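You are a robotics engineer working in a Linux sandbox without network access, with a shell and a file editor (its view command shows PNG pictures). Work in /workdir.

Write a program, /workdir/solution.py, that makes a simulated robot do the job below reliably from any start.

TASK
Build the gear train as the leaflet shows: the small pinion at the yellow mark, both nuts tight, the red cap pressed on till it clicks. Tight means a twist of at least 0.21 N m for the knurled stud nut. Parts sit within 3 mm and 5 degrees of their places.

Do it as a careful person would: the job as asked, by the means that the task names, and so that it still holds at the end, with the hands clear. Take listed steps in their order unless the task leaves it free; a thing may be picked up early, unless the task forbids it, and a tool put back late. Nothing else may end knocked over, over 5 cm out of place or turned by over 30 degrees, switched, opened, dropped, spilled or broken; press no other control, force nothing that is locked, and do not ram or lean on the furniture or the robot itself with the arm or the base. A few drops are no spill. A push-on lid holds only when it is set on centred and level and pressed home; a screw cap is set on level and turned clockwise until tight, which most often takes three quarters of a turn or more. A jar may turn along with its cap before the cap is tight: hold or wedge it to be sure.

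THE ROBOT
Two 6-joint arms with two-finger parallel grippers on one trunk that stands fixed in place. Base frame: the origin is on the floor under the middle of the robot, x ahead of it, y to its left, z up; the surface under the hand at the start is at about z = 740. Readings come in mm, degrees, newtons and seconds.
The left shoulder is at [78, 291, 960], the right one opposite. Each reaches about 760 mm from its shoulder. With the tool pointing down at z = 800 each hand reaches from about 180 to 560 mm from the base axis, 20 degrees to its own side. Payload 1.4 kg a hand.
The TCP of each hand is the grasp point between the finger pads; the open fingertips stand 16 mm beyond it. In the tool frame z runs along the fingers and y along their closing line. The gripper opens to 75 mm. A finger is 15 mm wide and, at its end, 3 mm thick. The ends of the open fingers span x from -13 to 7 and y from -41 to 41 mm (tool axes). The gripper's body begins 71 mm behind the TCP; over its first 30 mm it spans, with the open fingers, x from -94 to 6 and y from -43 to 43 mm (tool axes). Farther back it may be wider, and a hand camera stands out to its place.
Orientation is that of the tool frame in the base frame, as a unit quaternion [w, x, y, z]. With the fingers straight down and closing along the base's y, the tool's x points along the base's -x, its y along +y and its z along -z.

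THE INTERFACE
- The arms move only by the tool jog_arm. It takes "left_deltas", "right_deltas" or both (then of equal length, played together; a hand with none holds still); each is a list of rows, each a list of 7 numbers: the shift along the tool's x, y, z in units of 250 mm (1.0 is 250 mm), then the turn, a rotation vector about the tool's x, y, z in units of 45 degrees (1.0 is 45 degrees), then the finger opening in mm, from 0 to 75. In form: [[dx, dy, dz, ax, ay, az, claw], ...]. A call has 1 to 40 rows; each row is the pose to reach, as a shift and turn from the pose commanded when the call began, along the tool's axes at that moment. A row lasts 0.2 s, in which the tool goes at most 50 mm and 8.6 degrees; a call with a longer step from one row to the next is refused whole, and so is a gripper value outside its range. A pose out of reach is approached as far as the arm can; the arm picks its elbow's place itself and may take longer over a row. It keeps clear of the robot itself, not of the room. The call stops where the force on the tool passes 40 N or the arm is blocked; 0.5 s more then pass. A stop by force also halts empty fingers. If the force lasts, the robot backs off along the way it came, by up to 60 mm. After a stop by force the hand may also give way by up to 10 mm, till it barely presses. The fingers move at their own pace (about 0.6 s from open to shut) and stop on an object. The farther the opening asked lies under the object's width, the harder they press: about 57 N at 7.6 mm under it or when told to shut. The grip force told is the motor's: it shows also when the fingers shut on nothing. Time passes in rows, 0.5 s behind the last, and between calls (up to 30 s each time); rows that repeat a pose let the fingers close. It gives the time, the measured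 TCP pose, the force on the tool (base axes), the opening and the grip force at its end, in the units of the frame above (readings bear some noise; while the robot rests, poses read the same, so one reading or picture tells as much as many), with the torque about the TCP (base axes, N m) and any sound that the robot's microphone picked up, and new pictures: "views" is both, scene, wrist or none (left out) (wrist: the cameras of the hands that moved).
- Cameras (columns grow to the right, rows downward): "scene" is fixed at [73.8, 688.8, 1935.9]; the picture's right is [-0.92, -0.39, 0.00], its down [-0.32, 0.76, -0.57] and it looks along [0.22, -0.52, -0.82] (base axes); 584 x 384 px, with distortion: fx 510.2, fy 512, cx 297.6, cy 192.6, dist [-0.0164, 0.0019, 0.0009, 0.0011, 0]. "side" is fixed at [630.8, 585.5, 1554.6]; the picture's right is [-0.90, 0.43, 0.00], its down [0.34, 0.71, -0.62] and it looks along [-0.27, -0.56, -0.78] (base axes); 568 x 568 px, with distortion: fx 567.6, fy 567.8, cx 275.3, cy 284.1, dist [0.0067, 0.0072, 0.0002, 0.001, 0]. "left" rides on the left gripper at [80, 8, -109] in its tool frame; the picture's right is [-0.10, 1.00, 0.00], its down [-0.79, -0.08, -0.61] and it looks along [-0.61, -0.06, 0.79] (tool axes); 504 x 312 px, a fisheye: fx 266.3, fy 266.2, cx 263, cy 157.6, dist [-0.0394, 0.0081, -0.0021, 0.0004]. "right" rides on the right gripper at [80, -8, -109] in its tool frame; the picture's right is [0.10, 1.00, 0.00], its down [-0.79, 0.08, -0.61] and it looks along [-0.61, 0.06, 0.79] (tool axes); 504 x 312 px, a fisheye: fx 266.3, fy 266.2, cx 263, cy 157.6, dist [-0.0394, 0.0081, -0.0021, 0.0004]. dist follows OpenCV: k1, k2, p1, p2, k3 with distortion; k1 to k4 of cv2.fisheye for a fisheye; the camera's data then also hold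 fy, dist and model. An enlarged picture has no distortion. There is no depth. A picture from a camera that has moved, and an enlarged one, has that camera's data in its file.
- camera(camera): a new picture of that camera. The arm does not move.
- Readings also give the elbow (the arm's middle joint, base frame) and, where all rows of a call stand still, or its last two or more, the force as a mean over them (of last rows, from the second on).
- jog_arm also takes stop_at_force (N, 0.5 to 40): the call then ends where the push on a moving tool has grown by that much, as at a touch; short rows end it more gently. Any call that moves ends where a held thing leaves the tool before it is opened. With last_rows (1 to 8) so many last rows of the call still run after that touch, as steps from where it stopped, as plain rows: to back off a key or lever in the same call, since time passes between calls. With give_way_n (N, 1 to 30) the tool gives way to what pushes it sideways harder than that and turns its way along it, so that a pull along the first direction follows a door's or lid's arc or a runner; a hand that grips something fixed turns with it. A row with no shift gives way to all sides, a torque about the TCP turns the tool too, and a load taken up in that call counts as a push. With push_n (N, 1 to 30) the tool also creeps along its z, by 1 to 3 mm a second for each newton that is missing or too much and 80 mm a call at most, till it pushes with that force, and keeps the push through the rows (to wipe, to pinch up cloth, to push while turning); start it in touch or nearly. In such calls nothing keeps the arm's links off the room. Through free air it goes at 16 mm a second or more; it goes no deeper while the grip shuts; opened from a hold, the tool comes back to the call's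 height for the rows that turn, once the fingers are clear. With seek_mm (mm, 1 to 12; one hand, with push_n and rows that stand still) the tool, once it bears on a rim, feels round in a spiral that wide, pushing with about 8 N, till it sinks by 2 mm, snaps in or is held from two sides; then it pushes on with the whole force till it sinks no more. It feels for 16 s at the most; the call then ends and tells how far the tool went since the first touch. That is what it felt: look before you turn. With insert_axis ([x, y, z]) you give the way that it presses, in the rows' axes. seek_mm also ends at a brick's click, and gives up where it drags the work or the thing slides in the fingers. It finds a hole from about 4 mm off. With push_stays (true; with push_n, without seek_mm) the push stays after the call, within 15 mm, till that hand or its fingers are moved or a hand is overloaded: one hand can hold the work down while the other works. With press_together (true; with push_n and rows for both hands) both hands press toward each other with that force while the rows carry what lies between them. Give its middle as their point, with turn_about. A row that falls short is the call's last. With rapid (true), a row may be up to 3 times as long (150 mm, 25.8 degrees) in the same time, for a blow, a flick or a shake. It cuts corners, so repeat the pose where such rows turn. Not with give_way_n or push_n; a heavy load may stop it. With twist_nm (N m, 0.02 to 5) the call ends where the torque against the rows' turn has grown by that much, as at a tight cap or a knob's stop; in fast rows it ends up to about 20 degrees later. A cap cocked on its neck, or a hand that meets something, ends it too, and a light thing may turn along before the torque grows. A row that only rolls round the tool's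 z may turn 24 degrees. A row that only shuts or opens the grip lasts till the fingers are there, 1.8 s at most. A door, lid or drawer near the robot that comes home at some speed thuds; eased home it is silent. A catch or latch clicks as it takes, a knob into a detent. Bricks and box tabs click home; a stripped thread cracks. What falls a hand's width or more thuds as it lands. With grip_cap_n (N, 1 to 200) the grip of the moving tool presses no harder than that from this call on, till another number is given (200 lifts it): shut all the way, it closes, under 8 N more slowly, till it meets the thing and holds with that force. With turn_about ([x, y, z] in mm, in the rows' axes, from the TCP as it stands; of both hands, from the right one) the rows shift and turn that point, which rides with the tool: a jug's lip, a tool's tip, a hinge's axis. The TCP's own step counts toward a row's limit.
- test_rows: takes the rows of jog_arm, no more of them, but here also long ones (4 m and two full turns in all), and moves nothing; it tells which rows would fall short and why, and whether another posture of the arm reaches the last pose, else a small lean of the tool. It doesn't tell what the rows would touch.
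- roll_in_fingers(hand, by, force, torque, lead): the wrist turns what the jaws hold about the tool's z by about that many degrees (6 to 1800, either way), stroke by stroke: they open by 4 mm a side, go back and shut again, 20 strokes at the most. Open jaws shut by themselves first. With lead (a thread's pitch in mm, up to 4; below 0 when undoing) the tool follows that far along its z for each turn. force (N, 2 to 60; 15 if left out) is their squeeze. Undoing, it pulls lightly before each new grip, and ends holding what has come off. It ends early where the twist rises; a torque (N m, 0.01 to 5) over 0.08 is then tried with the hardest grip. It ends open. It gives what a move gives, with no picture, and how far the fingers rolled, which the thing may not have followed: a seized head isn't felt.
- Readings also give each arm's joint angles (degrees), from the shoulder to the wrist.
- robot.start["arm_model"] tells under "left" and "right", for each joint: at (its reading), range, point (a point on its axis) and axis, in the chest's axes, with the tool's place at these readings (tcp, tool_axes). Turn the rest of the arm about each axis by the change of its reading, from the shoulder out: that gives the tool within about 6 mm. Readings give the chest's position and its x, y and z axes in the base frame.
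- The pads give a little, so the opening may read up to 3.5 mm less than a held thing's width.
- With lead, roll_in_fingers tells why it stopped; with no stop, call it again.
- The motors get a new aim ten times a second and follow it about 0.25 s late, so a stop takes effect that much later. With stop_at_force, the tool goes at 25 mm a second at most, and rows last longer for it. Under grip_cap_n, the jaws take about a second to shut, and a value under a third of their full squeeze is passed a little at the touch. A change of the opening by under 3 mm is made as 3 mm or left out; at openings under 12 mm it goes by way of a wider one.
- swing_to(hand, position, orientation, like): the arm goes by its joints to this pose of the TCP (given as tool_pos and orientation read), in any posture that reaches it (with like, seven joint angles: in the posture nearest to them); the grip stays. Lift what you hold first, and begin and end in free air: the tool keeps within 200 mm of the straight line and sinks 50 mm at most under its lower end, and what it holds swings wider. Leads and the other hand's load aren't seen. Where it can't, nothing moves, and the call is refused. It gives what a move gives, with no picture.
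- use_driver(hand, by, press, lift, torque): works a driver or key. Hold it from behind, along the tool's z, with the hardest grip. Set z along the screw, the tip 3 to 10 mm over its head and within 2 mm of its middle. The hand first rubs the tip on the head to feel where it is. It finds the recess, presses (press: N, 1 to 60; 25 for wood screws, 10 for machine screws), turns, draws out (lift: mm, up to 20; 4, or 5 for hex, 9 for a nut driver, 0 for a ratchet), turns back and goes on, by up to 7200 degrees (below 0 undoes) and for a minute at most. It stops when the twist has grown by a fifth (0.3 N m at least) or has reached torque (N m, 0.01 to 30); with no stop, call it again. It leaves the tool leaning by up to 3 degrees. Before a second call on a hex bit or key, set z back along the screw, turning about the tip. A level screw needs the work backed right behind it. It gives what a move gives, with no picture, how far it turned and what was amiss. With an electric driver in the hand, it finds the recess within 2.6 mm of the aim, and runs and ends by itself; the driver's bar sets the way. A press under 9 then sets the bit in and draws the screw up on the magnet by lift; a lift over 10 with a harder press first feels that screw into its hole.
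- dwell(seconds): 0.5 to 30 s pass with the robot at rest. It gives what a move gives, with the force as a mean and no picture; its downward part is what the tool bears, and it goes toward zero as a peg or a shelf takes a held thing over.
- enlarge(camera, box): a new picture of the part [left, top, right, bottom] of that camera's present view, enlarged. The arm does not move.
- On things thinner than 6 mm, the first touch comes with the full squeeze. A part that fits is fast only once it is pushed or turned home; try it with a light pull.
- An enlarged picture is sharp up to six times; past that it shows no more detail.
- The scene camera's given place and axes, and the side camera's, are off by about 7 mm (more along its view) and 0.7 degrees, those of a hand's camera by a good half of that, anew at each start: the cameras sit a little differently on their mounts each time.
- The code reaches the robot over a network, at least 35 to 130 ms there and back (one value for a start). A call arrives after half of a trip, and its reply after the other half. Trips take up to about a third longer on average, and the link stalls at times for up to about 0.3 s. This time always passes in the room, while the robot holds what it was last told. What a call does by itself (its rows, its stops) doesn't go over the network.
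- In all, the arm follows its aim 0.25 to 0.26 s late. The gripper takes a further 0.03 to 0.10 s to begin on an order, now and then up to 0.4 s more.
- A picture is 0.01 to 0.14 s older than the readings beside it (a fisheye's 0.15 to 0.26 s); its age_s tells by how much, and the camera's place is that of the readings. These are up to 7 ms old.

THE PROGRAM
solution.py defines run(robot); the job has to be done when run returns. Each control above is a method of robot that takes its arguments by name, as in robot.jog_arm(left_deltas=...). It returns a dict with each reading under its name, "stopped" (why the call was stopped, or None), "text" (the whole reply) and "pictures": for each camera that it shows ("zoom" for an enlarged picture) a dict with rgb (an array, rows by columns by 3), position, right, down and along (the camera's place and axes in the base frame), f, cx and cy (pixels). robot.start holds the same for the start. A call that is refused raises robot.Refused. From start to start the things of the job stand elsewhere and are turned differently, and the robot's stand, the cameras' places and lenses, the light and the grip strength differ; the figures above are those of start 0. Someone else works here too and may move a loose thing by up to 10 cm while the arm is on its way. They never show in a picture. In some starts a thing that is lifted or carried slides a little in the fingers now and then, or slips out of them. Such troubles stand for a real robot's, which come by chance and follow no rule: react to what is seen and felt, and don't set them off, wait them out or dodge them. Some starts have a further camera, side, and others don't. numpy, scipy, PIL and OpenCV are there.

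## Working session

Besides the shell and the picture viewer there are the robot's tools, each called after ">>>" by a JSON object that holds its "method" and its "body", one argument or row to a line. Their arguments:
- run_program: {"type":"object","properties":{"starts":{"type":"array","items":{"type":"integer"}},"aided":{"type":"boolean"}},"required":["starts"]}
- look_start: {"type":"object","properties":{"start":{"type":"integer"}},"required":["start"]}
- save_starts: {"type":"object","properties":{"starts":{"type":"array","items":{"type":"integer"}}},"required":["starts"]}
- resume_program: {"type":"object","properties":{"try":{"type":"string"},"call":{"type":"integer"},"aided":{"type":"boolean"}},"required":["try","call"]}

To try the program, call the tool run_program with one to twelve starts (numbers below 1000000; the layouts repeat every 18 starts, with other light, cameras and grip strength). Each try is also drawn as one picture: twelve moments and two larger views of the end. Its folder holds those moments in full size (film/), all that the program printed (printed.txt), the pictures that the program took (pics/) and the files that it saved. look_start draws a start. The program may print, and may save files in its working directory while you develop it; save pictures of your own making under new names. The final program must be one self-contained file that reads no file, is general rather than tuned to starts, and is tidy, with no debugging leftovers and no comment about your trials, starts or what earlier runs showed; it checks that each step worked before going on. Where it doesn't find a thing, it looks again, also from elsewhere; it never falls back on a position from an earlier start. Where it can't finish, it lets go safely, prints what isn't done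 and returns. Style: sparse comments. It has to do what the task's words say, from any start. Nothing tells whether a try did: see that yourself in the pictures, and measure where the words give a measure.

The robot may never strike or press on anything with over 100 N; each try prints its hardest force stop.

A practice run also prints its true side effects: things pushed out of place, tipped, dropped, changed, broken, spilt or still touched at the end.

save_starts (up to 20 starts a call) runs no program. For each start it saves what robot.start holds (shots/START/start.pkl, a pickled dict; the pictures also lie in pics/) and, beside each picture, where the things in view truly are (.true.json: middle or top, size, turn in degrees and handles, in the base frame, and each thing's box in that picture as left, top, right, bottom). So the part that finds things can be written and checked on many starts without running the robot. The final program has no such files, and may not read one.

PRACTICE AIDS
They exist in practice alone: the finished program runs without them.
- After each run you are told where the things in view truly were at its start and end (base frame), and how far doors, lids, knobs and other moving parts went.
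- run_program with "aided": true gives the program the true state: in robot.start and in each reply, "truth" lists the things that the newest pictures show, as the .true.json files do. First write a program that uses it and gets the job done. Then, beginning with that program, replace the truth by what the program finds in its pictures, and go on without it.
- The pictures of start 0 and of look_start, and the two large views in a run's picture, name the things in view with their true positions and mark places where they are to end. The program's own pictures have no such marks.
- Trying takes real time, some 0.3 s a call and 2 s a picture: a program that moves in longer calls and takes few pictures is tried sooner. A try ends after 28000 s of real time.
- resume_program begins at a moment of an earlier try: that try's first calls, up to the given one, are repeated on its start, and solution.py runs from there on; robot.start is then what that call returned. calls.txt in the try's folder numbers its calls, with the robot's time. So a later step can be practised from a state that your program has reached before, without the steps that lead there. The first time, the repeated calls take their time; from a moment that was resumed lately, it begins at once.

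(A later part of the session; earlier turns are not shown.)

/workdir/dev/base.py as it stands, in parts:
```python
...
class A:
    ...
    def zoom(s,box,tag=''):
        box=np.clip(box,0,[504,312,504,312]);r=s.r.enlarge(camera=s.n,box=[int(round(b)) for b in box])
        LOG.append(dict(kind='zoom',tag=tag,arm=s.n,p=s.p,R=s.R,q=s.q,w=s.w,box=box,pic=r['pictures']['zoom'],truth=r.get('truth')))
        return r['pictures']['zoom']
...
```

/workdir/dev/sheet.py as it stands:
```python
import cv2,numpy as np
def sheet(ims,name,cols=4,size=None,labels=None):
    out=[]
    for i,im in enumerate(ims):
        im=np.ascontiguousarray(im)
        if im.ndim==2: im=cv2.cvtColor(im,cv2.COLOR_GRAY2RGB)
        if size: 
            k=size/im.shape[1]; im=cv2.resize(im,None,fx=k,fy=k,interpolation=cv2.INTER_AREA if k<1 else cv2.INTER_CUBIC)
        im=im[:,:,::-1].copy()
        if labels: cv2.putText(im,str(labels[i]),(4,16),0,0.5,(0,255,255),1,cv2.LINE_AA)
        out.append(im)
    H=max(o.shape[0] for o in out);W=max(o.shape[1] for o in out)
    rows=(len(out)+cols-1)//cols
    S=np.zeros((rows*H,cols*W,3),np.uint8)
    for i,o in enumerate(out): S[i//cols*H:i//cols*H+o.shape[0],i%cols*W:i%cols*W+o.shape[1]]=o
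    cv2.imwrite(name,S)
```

>>> {"method": "run_program", "body": {
  "starts": [216,217,218,219,220,221,222,223,224,225,226,227]
}}

```text
start 216: the program ran to its end; ended at 1107 s after 478 calls; force stops 0; side effects: none; picture: runs/046_start216/film.png
truly, at the start (base frame, mm): bronze gear bush middle [651.0, 208.0, 761.0], turned -5.0 degrees; bronze gear bush middle [290.0, 99.0, 761.0], turned 170.0 degrees; bronze gear bush middle [586.0, -30.0, 761.0], turned -147.0 degrees; small pinion middle [442.0, 255.0, 746.0], turned 151.0 degrees; short spacer middle [475.0, 367.0, 746.0], turned 38.0 degrees; long spacer middle [269.0, 290.0, 752.0], turned -169.0 degrees; double gear middle [280.0, -184.0, 758.0], turned -4.0 degrees; brass gear middle [434.0, -398.0, 752.0], turned -122.0 degrees; orange tie bar middle [317.0, -391.0, 745.0], turned 94.0 degrees; knurled stud nut middle [444.0, 195.0, 749.0], turned -113.0 degrees; knurled stud nut middle [398.0, 139.0, 749.0], turned 160.0 degrees; red dust cap middle [503.0, -255.0, 748.0], turned -89.0 degrees; green gear quadrant middle [405.0, -50.0, 784.0], turned -90.0 degrees
truly, at the end (base frame, mm): bronze gear bush middle [405.0, -102.0, 783.0], turned -61.0 degrees; bronze gear bush middle [405.0, 2.0, 783.0], turned 177.0 degrees; bronze gear bush middle [405.0, -50.0, 783.0], turned -157.0 degrees; small pinion middle [405.0, 2.0, 772.0], turned 159.0 degrees; short spacer middle [405.0, -102.0, 772.0], turned -33.0 degrees; long spacer middle [405.0, 2.0, 790.0], turned -141.0 degrees; double gear middle [405.0, -50.0, 784.0], turned -5.0 degrees; brass gear middle [405.0, -102.0, 791.0], turned -62.0 degrees; orange tie bar middle [405.0, -50.0, 809.0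], turned -91.0 degrees; knurled stud nut middle [376.0, 79.0, 754.0], turned 24.0 degrees; knurled stud nut middle [405.0, 2.0, 823.0], turned 108.0 degrees; red dust cap middle [503.0, -255.0, 748.0], turned -89.0 degrees; green gear quadrant middle [405.0, -50.0, 784.0], turned -90.0 degrees
fitting the tie bar: stopped in row 12 (right hand): the held thing left the tool; the comm
fitting the nut: stopped in row 10 (left hand): the held thing left the tool; the comma
A nut resists 0.47 N m.
fitting the nut: there is no way to take the nut
fitting the nut: there is no way to take the nut
Stopped: there is no way to take the nut. Not fitted: nut, cap.

start 217: the program ran to its end; ended at 1332 s after 610 calls; force stops 0; side effects: none; picture: runs/046_start217/film.png
truly, at the start (base frame, mm): bronze gear bush middle [243.0, 338.0, 761.0], turned -56.0 degrees; bronze gear bush middle [254.0, 77.0, 761.0], turned -40.0 degrees; bronze gear bush middle [253.0, 285.0, 761.0], turned 18.0 degrees; small pinion middle [338.0, 226.0, 746.0], turned 132.0 degrees; short spacer middle [450.0, 16.0, 746.0], turned -11.0 degrees; long spacer middle [461.0, 121.0, 752.0], turned 171.0 degrees; double gear middle [294.0, -203.0, 758.0], turned -141.0 degrees; brass gear middle [291.0, -344.0, 752.0], turned -7.0 degrees; orange tie bar middle [398.0, -276.0, 745.0], turned -87.0 degrees; knurled stud nut middle [507.0, 161.0, 749.0], turned -91.0 degrees; knurled stud nut middle [416.0, 237.0, 749.0], turned 2.0 degrees; red dust cap middle [471.0, -198.0, 748.0], turned -13.0 degrees; green gear quadrant middle [355.0, 0.0, 784.0], turned -90.0 degrees; leaflet middle [600.0, -97.0, 873.0], turned -90.0 degrees
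truly, at the end (base frame, mm): bronze gear bush middle [355.0, -52.0, 783.0], turned 174.0 degrees; bronze gear bush middle [355.0, 52.0, 783.0], turned -29.0 degrees; bronze gear bush middle [355.0, 0.0, 783.0], turned 11.0 degrees; small pinion middle [355.0, 52.0, 772.0], turned 140.0 degrees; short spacer middle [354.0, -52.0, 772.0], turned -29.0 degrees; long spacer middle [355.0, 52.0, 790.0], turned 136.0 degrees; double gear middle [355.0, 0.0, 784.0], turned -136.0 degrees; brass gear middle [354.0, -52.0, 791.0], turned 104.0 degrees; orange tie bar middle [355.0, 0.0, 809.0], turned -90.0 degrees; knurled stud nut middle [355.0, -52.0, 823.0], turned -131.0 degrees; knurled stud nut middle [355.0, 52.0, 823.0], turned -60.0 degrees; red dust cap middle [355.0, 0.0, 822.0], turned 32.0 degrees; leaflet middle [600.0, -97.0, 873.0], turned -90.0 degrees; green gear quadrant middle [355.0, 0.0, 784.0], turned -90.0 degrees
fitting the pinion: the pinion is not where it was seen
A nut resists 0.47 N m.
A nut resists 0.56 N m.
The gear train is built.

start 218: the program ran to its end; ended at 1428 s after 606 calls; force stops 0; side effects: none; picture: runs/046_start218/film.png
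truly, at the start (base frame, mm): bronze gear bush middle [494.0, 247.0, 761.0], turned -113.0 degrees; bronze gear bush middle [343.0, -48.0, 761.0], turned -175.0 degrees; bronze gear bush middle [339.0, 235.0, 761.0], turned 116.0 degrees; small pinion middle [352.0, 126.0, 746.0], turned 57.0 degrees; short spacer middle [325.0, -1.0, 746.0], turned 36.0 degrees; long spacer middle [545.0, 40.0, 752.0], turned -24.0 degrees; double gear middle [418.0, -194.0, 758.0], turned -146.0 degrees; brass gear middle [453.0, -397.0, 752.0], turned 41.0 degrees; orange tie bar middle [550.0, -131.0, 745.0], turned -82.0 degrees; knurled stud nut middle [429.0, 162.0, 749.0], turned -55.0 degrees; knurled stud nut middle [711.0, 283.0, 749.0], turned -127.0 degrees; red dust cap middle [562.0, -260.0, 748.0], turned -75.0 degrees; green gear quadrant middle [455.0, 0.0, 784.0], turned -90.0 degrees
truly, at the end (base frame, mm): bronze gear bush middle [455.0, 52.0, 783.0], turned -130.0 degrees; bronze gear bush middle [455.0, -52.0, 783.0], turned 173.0 degrees; bronze gear bush middle [455.0, 0.0, 783.0], turned 93.0 degrees; small pinion middle [455.0, 52.0, 772.0], turned 67.0 degrees; short spacer middle [455.0, -52.0, 772.0], turned 30.0 degrees; long spacer middle [455.0, 52.0, 790.0], turned -24.0 degrees; double gear middle [455.0, -1.0, 784.0], turned -114.0 degrees; brass gear middle [455.0, -52.0, 791.0], turned 105.0 degrees; orange tie bar middle [455.0, 0.0, 809.0], turned -91.0 degrees; knurled stud nut middle [455.0, 52.0, 823.0], turned -95.0 degrees; knurled stud nut middle [455.0, -52.0, 823.0], turned 168.0 degrees; red dust cap middle [455.0, 0.0, 822.0], turned -43.0 degrees
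fitting the short spacer: the short spacer is not where it was seen
A nut resists 0.47 N m.
A nut resists 0.51 N m.
The gear train is built.

start 219: the program ran to its end; ended at 1323 s after 571 calls; force stops 0; side effects: none; picture: runs/046_start219/film.png
truly, at the start (base frame, mm): bronze gear bush middle [461.0, -35.0, 761.0], turned -62.0 degrees; bronze gear bush middle [191.0, -104.0, 761.0], turned 16.0 degrees; bronze gear bush middle [287.0, 239.0, 761.0], turned 84.0 degrees; small pinion middle [329.0, 61.0, 746.0], turned 67.0 degrees; short spacer middle [388.0, -21.0, 746.0], turned -89.0 degrees; long spacer middle [430.0, 233.0, 752.0], turned 33.0 degrees; double gear middle [237.0, -287.0, 758.0], turned -177.0 degrees; brass gear middle [259.0, -453.0, 752.0], turned -117.0 degrees; orange tie bar middle [445.0, -422.0, 745.0], turned -139.0 degrees; knurled stud nut middle [388.0, 177.0, 749.0], turned -135.0 degrees; knurled stud nut middle [476.0, 20.0, 749.0], turned -107.0 degrees; red dust cap middle [409.0, -273.0, 748.0], turned 81.0 degrees; green gear quadrant middle [305.0, -100.0, 784.0], turned -90.0 degrees; leaflet middle [657.0, -73.0, 873.0], turned -95.0 degrees
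truly, at the end (base frame, mm): bronze gear bush middle [305.0, -48.0, 783.0], turned -53.0 degrees; bronze gear bush middle [305.0, -152.0, 783.0], turned 28.0 degrees; bronze gear bush middle [305.0, -100.0, 783.0], turned 40.0 degrees; small pinion middle [305.0, -48.0, 772.0], turned 49.0 degrees; short spacer middle [305.0, -152.0, 772.0], turned -44.0 degrees; long spacer middle [305.0, -48.0, 790.0], turned -12.0 degrees; double gear middle [305.0, -100.0, 784.0], turned -46.0 degrees; brass gear middle [305.0, -152.0, 791.0], turned 15.0 degrees; orange tie bar middle [305.0, -100.0, 809.0], turned -90.0 degrees; knurled stud nut middle [305.0, -48.0, 823.0], turned 164.0 degrees; knurled stud nut middle [305.0, -152.0, 823.0], turned -132.0 degrees; red dust cap middle [305.0, -100.0, 822.0], turned 113.0 degrees; green gear quadrant middle [305.0, -100.0, 784.0], turned -90.0 degrees
A nut resists 0.45 N m.
A nut resists 0.47 N m.
The gear train is built.

start 220: the program ran to its end; ended at 1278 s after 568 calls; force stops 0; side effects: none; picture: runs/046_start220/film.png
truly, at the start (base frame, mm): bronze gear bush middle [594.0, 261.0, 761.0], turned 93.0 degrees; bronze gear bush middle [312.0, -21.0, 761.0], turned -85.0 degrees; bronze gear bush middle [302.0, 179.0, 761.0], turned -141.0 degrees; small pinion middle [528.0, 64.0, 746.0], turned 143.0 degrees; short spacer middle [256.0, 232.0, 746.0], turned 6.0 degrees; long spacer middle [507.0, 276.0, 752.0], turned -58.0 degrees; double gear middle [335.0, -245.0, 758.0], turned -66.0 degrees; brass gear middle [414.0, -373.0, 752.0], turned -173.0 degrees; orange tie bar middle [556.0, -382.0, 745.0], turned -153.0 degrees; knurled stud nut middle [596.0, 17.0,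 749.0], turned -129.0 degrees; knurled stud nut middle [511.0, 128.0, 749.0], turned 104.0 degrees; red dust cap middle [566.0, -171.0, 748.0], turned -19.0 degrees; green gear quadrant middle [405.0, -50.0, 784.0], turned -90.0 degrees
truly, at the end (base frame, mm): bronze gear bush middle [405.0, -102.0, 783.0], turned 37.0 degrees; bronze gear bush middle [405.0, -50.0, 783.0], turned -97.0 degrees; bronze gear bush middle [405.0, 2.0, 783.0], turned -152.0 degrees; small pinion middle [405.0, 2.0, 772.0], turned 155.0 degrees; short spacer middle [405.0, -102.0, 772.0], turned 31.0 degrees; long spacer middle [405.0, 2.0, 790.0], turned -78.0 degrees; double gear middle [405.0, -50.0, 784.0], turned -33.0 degrees; brass gear middle [405.0, -102.0, 791.0], turned -110.0 degrees; orange tie bar middle [405.0, -50.0, 809.0], turned -90.0 degrees; knurled stud nut middle [405.0, -102.0, 823.0], turned -159.0 degrees; knurled stud nut middle [405.0, 2.0, 823.0], turned 54.0 degrees; red dust cap middle [405.0, -50.0, 822.0], turned 2.0 degrees; green gear quadrant middle [405.0, -50.0, 784.0], turned -90.0 degrees
A nut resists 0.44 N m.
A nut resists 0.46 N m.
The gear train is built.

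start 221: the program ran to its end; ended at 1404 s after 589 calls; force stops 0; side effects: none; picture: runs/046_start221/film.png
truly, at the start (base frame, mm): bronze gear bush middle [256.0, 78.0, 761.0], turned -109.0 degrees; bronze gear bush middle [257.0, 370.0, 761.0], turned 12.0 degrees; bronze gear bush middle [416.0, 450.0, 761.0], turned 21.0 degrees; small pinion middle [257.0, 158.0, 746.0], turned -83.0 degrees; short spacer middle [343.0, 244.0, 746.0], turned 66.0 degrees; long spacer middle [449.0, 116.0, 752.0], turned 9.0 degrees; double gear middle [257.0, -238.0, 758.0], turned 8.0 degrees; brass gear middle [245.0, -384.0, 752.0], turned -88.0 degrees; orange tie bar middle [482.0, -88.0, 745.0], turned -126.0 degrees; knurled stud nut middle [448.0, 172.0, 749.0], turned 112.0 degrees; knurled stud nut middle [418.0, 245.0, 749.0], turned -113.0 degrees; red dust cap middle [436.0, -201.0, 748.0], turned 133.0 degrees; green gear quadrant middle [355.0, 0.0, 784.0], turned -90.0 degrees; leaflet middle [706.0, 20.0, 873.0], turned -100.0 degrees
truly, at the end (base frame, mm): bronze gear bush middle [355.0, 0.0, 783.0], turned -92.0 degrees; bronze gear bush middle [355.0, -52.0, 783.0], turned -101.0 degrees; bronze gear bush middle [355.0, 52.0, 783.0], turned -39.0 degrees; small pinion middle [355.0, 52.0, 772.0], turned -35.0 degrees; short spacer middle [355.0, -52.0, 772.0], turned 26.0 degrees; long spacer middle [355.0, 52.0, 790.0], turned -10.0 degrees; double gear middle [355.0, 0.0, 784.0], turned 2.0 degrees; brass gear middle [355.0, -52.0, 791.0], turned 4.0 degrees; orange tie bar middle [355.0, 0.0, 809.0], turned -90.0 degrees; knurled stud nut middle [355.0, -52.0, 823.0], turned 60.0 degrees; knurled stud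 nut middle [355.0, 52.0, 823.0], turned -168.0 degrees; red dust cap middle [355.0, 0.0, 822.0], turned 166.0 degrees; green gear quadrant middle [355.0, 0.0, 784.0], turned -90.0 degrees
fitting the brass gear: stopped in row 23 (right hand): the held thing left the tool; the comm
fitting the tie bar: the tie bar was missed
A nut resists 0.47 N m.
A nut resists 0.47 N m.
The gear train is built.

start 222: the program ran to its end; ended at 1389 s after 609 calls; force stops 0; side effects: none; picture: runs/046_start222/film.png
truly, at the start (base frame, mm): bronze gear bush middle [303.0, 20.0, 761.0], turned -160.0 degrees; bronze gear bush middle [303.0, -63.0, 761.0], turned -40.0 degrees; bronze gear bush middle [470.0, 272.0, 761.0], turned -143.0 degrees; small pinion middle [471.0, 169.0, 746.0], turned -76.0 degrees; short spacer middle [382.0, 192.0, 746.0], turned -29.0 degrees; long spacer middle [514.0, -31.0, 752.0], turned -44.0 degrees; double gear middle [382.0, -297.0, 758.0], turned 83.0 degrees; brass gear middle [321.0, -409.0, 752.0], turned -77.0 degrees; orange tie bar middle [401.0, -198.0, 745.0], turned 9.0 degrees; knurled stud nut middle [317.0, 183.0, 749.0], turned -175.0 degrees; knurled stud nut middle [536.0, 313.0, 749.0], turned 130.0 degrees; red dust cap middle [520.0, -113.0, 748.0], turned 122.0 degrees; green gear quadrant middle [405.0, 0.0, 784.0], turned -90.0 degrees; leaflet middle [699.0, -73.0, 873.0], turned -98.0 degrees
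truly, at the end (base frame, mm): bronze gear bush middle [405.0, -52.0, 783.0], turned -173.0 degrees; bronze gear bush middle [405.0, 0.0, 783.0], turned -59.0 degrees; bronze gear bush middle [405.0, 52.0, 783.0], turned -166.0 degrees; small pinion middle [405.0, 52.0, 772.0], turned -85.0 degrees; short spacer middle [406.0, -52.0, 772.0], turned -54.0 degrees; long spacer middle [405.0, 52.0, 790.0], turned -28.0 degrees; double gear middle [405.0, 0.0, 784.0], turned 152.0 degrees; brass gear middle [405.0, -52.0, 791.0], turned 9.0 degrees; orange tie bar middle [405.0, 0.0, 809.0], turned -90.0 degrees; knurled stud nut middle [405.0, -52.0, 823.0], turned 143.0 degrees; knurled stud nut middle [405.0, 52.0, 823.0], turned 67.0 degrees; red dust cap middle [405.0, 0.0, 822.0], turned 133.0 degrees
fitting the tie bar: the tie bar was missed
A nut resists 0.52 N m.
A nut resists 0.56 N m.
The gear train is built.

start 223: the program ran to its end; ended at 1401 s after 619 calls; force stops 0; side effects: none; picture: runs/046_start223/film.png
truly, at the start (base frame, mm): bronze gear bush middle [291.0, 208.0, 761.0], turned 48.0 degrees; bronze gear bush middle [499.0, -26.0, 761.0], turned 132.0 degrees; bronze gear bush middle [345.0, 110.0, 761.0], turned -41.0 degrees; small pinion middle [456.0, 137.0, 746.0], turned -122.0 degrees; short spacer middle [471.0, 331.0, 746.0], turned -138.0 degrees; long spacer middle [263.0, 102.0, 752.0], turned -54.0 degrees; double gear middle [358.0, -267.0, 758.0], turned 170.0 degrees; brass gear middle [315.0, -385.0, 752.0], turned -135.0 degrees; orange tie bar middle [472.0, -270.0, 745.0], turned 71.0 degrees; knurled stud nut middle [519.0, 208.0, 749.0], turned 149.0 degrees; knurled stud nut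 middle [547.0, 292.0, 749.0], turned -76.0 degrees; red dust cap middle [468.0, -400.0, 748.0], turned -1.0 degrees; green gear quadrant middle [405.0, -50.0, 784.0], turned -90.0 degrees; leaflet middle [685.0, -61.0, 873.0], turned -91.0 degrees
truly, at the end (base frame, mm): bronze gear bush middle [405.0, -102.0, 783.0], turned 39.0 degrees; bronze gear bush middle [405.0, 2.0, 783.0], turned 148.0 degrees; bronze gear bush middle [405.0, -50.0, 783.0], turned -52.0 degrees; small pinion middle [405.0, 2.0, 772.0], turned -113.0 degrees; short spacer middle [405.0, -102.0, 772.0], turned 168.0 degrees; long spacer middle [405.0, 2.0, 790.0], turned -33.0 degrees; double gear middle [405.0, -50.0, 784.0], turned -145.0 degrees; brass gear middle [405.0, -102.0, 791.0], turned -50.0 degrees; orange tie bar middle [405.0, -50.0, 809.0], turned -90.0 degrees; knurled stud nut middle [405.0, 2.0, 823.0], turned 89.0 degrees; knurled stud nut middle [405.0, -102.0, 823.0], turned -159.0 degrees; red dust cap middle [405.0, -50.0, 822.0], turned 44.0 degrees; green gear quadrant middle [405.0, -50.0, 784.0], turned -90.0 degrees
fitting the long spacer: the long spacer is not where it was seen
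fitting the long spacer: stopped in row 10 (left hand): the held thing left the tool; the comma
A nut resists 0.45 N m.
A nut resists 0.42 N m.
The gear train is built.

start 224: the program ran to its end; ended at 1302 s after 557 calls; force stops 0; side effects: none; picture: runs/046_start224/film.png
truly, at the start (base frame, mm): bronze gear bush middle [319.0, 402.0, 761.0], turned 88.0 degrees; bronze gear bush middle [214.0, 131.0, 761.0], turned 35.0 degrees; bronze gear bush middle [674.0, 126.0, 761.0], turned 169.0 degrees; small pinion middle [286.0, 147.0, 746.0], turned -53.0 degrees; short spacer middle [380.0, 125.0, 746.0], turned -87.0 degrees; long spacer middle [463.0, 32.0, 752.0], turned 82.0 degrees; double gear middle [338.0, -235.0, 758.0], turned 72.0 degrees; brass gear middle [395.0, -455.0, 752.0], turned 72.0 degrees; orange tie bar middle [217.0, -110.0, 745.0], turned -101.0 degrees; knurled stud nut middle [531.0, 137.0, 749.0], turned -11.0 degrees; knurled stud nut middle [397.0, 240.0, 749.0], turned 49.0 degrees; red dust cap middle [530.0, -108.0, 748.0], turned -102.0 degrees; green gear quadrant middle [355.0, -50.0, 784.0], turned -90.0 degrees; leaflet middle [667.0, -134.0, 873.0], turned -92.0 degrees
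truly, at the end (base frame, mm): bronze gear bush middle [355.0, 2.0, 783.0], turned 16.0 degrees; bronze gear bush middle [355.0, -50.0, 783.0], turned 19.0 degrees; bronze gear bush middle [355.0, -102.0, 783.0], turned 178.0 degrees; small pinion middle [355.0, 2.0, 772.0], turned -80.0 degrees; short spacer middle [355.0, -102.0, 772.0], turned -124.0 degrees; long spacer middle [355.0, 2.0, 790.0], turned 54.0 degrees; double gear middle [355.0, -50.0, 784.0], turned 122.0 degrees; brass gear middle [355.0, -102.0, 791.0], turned 160.0 degrees; orange tie bar middle [355.0, -50.0, 809.0], turned -90.0 degrees; knurled stud nut middle [355.0, -102.0, 823.0], turned -73.0 degrees; knurled stud nut middle [355.0, 2.0, 823.0], turned -11.0 degrees; red dust cap middle [355.0, -50.0, 822.0], turned -68.0 degrees; green gear quadrant middle [355.0, -50.0, 784.0], turned -90.0 degrees
A nut resists 0.43 N m.
A nut resists 0.49 N m.
The gear train is built.

start 225: the program ran to its end; ended at 1380 s after 588 calls; force stops 0; side effects: none; picture: runs/046_start225/film.png
truly, at the start (base frame, mm): bronze gear bush middle [474.0, 134.0, 761.0], turned -131.0 degrees; bronze gear bush middle [282.0, 176.0, 761.0], turned 96.0 degrees; bronze gear bush middle [213.0, -20.0, 761.0], turned -157.0 degrees; small pinion middle [307.0, 66.0, 746.0], turned 16.0 degrees; short spacer middle [307.0, 130.0, 746.0], turned -16.0 degrees; long spacer middle [440.0, -98.0, 752.0], turned 43.0 degrees; double gear middle [234.0, -193.0, 758.0], turned -96.0 degrees; brass gear middle [338.0, -401.0, 752.0], turned -162.0 degrees; orange tie bar middle [475.0, -392.0, 745.0], turned 152.0 degrees; knurled stud nut middle [470.0, 43.0, 749.0], turned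 -14.0 degrees; knurled stud nut middle [483.0, 308.0, 749.0], turned -171.0 degrees; red dust cap middle [452.0, -160.0, 748.0], turned 125.0 degrees; green gear quadrant middle [355.0, -100.0, 784.0], turned -90.0 degrees; leaflet middle [677.0, -159.0, 873.0], turned -84.0 degrees
truly, at the end (base frame, mm): bronze gear bush middle [355.0, -48.0, 783.0], turned -165.0 degrees; bronze gear bush middle [355.0, -100.0, 783.0], turned 68.0 degrees; bronze gear bush middle [355.0, -152.0, 783.0], turned 101.0 degrees; small pinion middle [356.0, -47.0, 772.0], turned -11.0 degrees; short spacer middle [355.0, -152.0, 772.0], turned -51.0 degrees; long spacer middle [356.0, -47.0, 790.0], turned 79.0 degrees; double gear middle [355.0, -100.0, 784.0], turned -110.0 degrees; brass gear middle [355.0, -152.0, 791.0], turned -76.0 degrees; orange tie bar middle [355.0, -100.0, 809.0], turned -90.0 degrees; knurled stud nut middle [355.0, -152.0, 823.0], turned -68.0 degrees; knurled stud nut middle [355.0, -48.0, 823.0], turned 102.0 degrees; red dust cap middle [355.0, -100.0, 822.0], turned 136.0 degrees; green gear quadrant middle [355.0, -100.0, 784.0], turned -90.0 degrees; leaflet middle [677.0, -159.0, 873.0], turned -84.0 degrees
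A nut resists 0.63 N m.
A nut resists 0.54 N m.
The gear train is built.

start 226: the program ran to its end; ended at 1346 s after 590 calls; force stops 0; side effects: none; picture: runs/046_start226/film.png
truly, at the start (base frame, mm): bronze gear bush middle [296.0, -25.0, 761.0], turned -29.0 degrees; bronze gear bush middle [275.0, -123.0, 761.0], turned -170.0 degrees; bronze gear bush middle [277.0, 83.0, 761.0], turned 47.0 degrees; small pinion middle [527.0, 75.0, 746.0], turned -16.0 degrees; short spacer middle [505.0, 145.0, 746.0], turned 47.0 degrees; long spacer middle [283.0, 216.0, 752.0], turned 170.0 degrees; double gear middle [396.0, -327.0, 758.0], turned -169.0 degrees; brass gear middle [328.0, -458.0, 752.0], turned -168.0 degrees; orange tie bar middle [514.0, -321.0, 745.0], turned 136.0 degrees; knurled stud nut middle [512.0, -70.0, 749.0], turned -166.0 degrees; knurled stud nut middle [611.0, 152.0, 749.0], turned -79.0 degrees; red dust cap middle [513.0, -133.0, 748.0], turned -46.0 degrees; green gear quadrant middle [405.0, -100.0, 784.0], turned -90.0 degrees
truly, at the end (base frame, mm): bronze gear bush middle [405.0, -100.0, 783.0], turned -49.0 degrees; bronze gear bush middle [405.0, -48.0, 783.0], turned 166.0 degrees; bronze gear bush middle [405.0, -152.0, 783.0], turned 0.0 degrees; small pinion middle [405.0, -48.0, 772.0], turned -51.0 degrees; short spacer middle [405.0, -152.0, 772.0], turned 11.0 degrees; long spacer middle [405.0, -48.0, 790.0], turned 147.0 degrees; double gear middle [405.0, -100.0, 784.0], turned -101.0 degrees; brass gear middle [405.0, -152.0, 791.0], turned -80.0 degrees; orange tie bar middle [404.0, -100.0, 809.0], turned -90.0 degrees; knurled stud nut middle [405.0, -48.0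, 823.0], turned 141.0 degrees; knurled stud nut middle [405.0, -152.0, 823.0], turned -142.0 degrees; red dust cap middle [405.0, -100.0, 822.0], turned -47.0 degrees; green gear quadrant middle [405.0, -100.0, 784.0], turned -90.0 degrees
A nut resists 0.47 N m.
A nut resists 0.47 N m.
The gear train is built.

start 227: the program ran to its end; ended at 1501 s after 645 calls; force stops 0; side effects: none; picture: runs/046_start227/film.png
truly, at the start (base frame, mm): bronze gear bush middle [402.0, 371.0, 761.0], turned 69.0 degrees; bronze gear bush middle [365.0, 64.0, 761.0], turned 50.0 degrees; bronze gear bush middle [383.0, 297.0, 761.0], turned -13.0 degrees; small pinion middle [476.0, 156.0, 746.0], turned 83.0 degrees; short spacer middle [489.0, 331.0, 746.0], turned 17.0 degrees; long spacer middle [608.0, 244.0, 752.0], turned 102.0 degrees; double gear middle [391.0, -122.0, 758.0], turned 4.0 degrees; brass gear middle [459.0, -400.0, 752.0], turned -104.0 degrees; orange tie bar middle [624.0, -189.0, 745.0], turned -76.0 degrees; knurled stud nut middle [566.0, 107.0, 749.0], turned -32.0 degrees; knurled stud nut middle [627.0, 102.0, 749.0], turned -177.0 degrees; red dust cap middle [468.0, -319.0, 748.0], turned -174.0 degrees; green gear quadrant middle [505.0, -50.0, 784.0], turned -90.0 degrees
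truly, at the end (base frame, mm): bronze gear bush middle [505.0, -102.0, 783.0], turned -18.0 degrees; bronze gear bush middle [505.0, -50.0, 783.0], turned 21.0 degrees; bronze gear bush middle [505.0, 2.0, 783.0], turned -51.0 degrees; small pinion middle [505.0, 2.0, 772.0], turned -1.0 degrees; short spacer middle [505.0, -102.0, 772.0], turned -47.0 degrees; long spacer middle [505.0, 2.0, 790.0], turned 29.0 degrees; double gear middle [505.0, -50.0, 784.0], turned 46.0 degrees; brass gear middle [505.0, -102.0, 791.0], turned -45.0 degrees; orange tie bar middle [505.0, -50.0, 809.0], turned -91.0 degrees; knurled stud nut middle [505.0, 2.0, 823.0], turned -70.0 degrees; knurled stud nut middle [505.0, -102.0, 823.0], turned 133.0 degrees; red dust cap middle [505.0, -50.0, 822.0], turned -139.0 degrees; green gear quadrant middle [505.0, -50.0, 784.0], turned -90.0 degrees
fitting the tie bar: the tie bar is not where it was seen
A nut resists 0.43 N m.
A nut resists 0.43 N m.
The gear train is built.
```

```bash
cd /workdir && cmp solution.py runs/046_start227/solution.py && echo same && cd dev && python - <<'E'
import cv2,glob
from sheet import sheet
a=sorted(glob.glob('/workdir/runs/046_start216/pics/*zoom.png'))
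L=[a[-4],a[-2],a[-1]]+[sorted(glob.glob(f'/workdir/runs/046_start{n}/pics/*zoom.png'))[-1] for n in (221,223,227)]
sheet([cv2.imread(f)[:,:,::-1] for f in L],'/workdir/pics/a.png',3,size=420,labels=[f.split('/')[3][-3:]+':'+f[-12:-9] for f in L])
E
```

```text
same
```

View /workdir/pics/a.png

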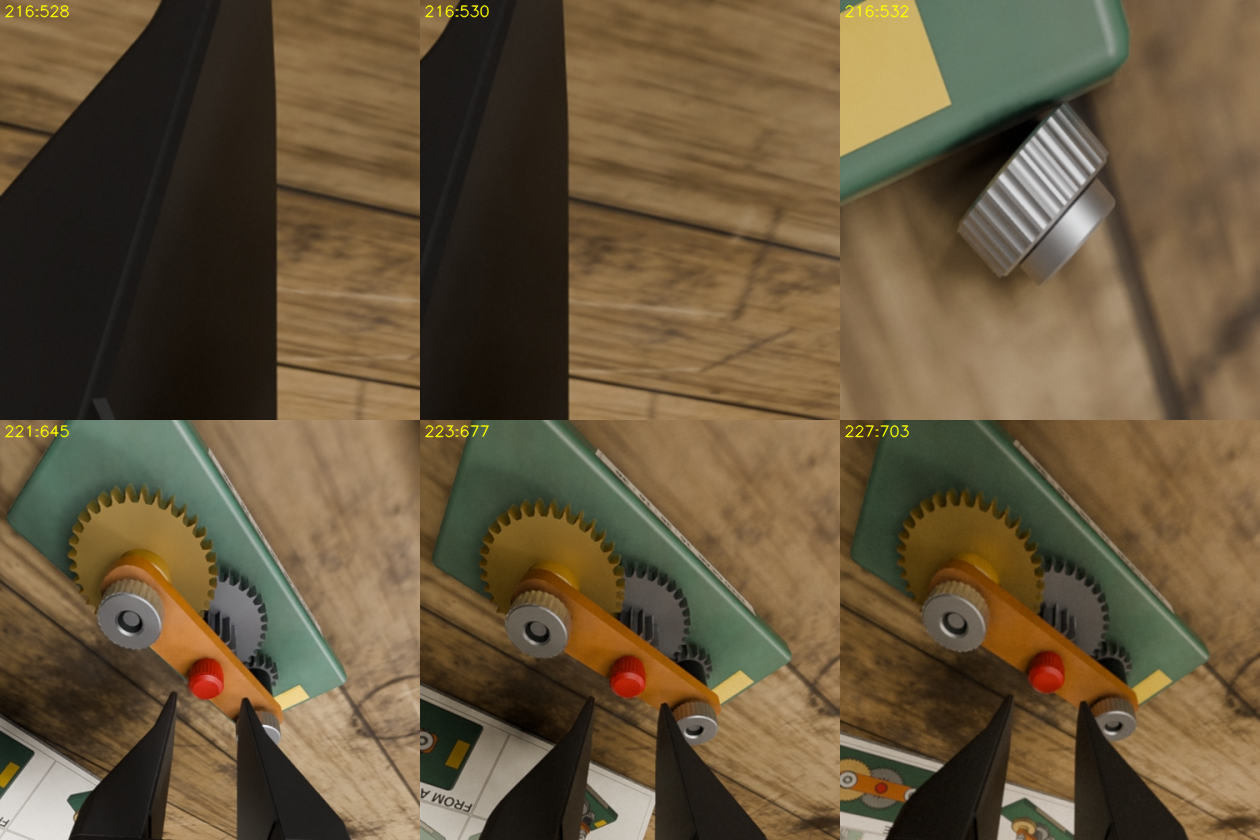

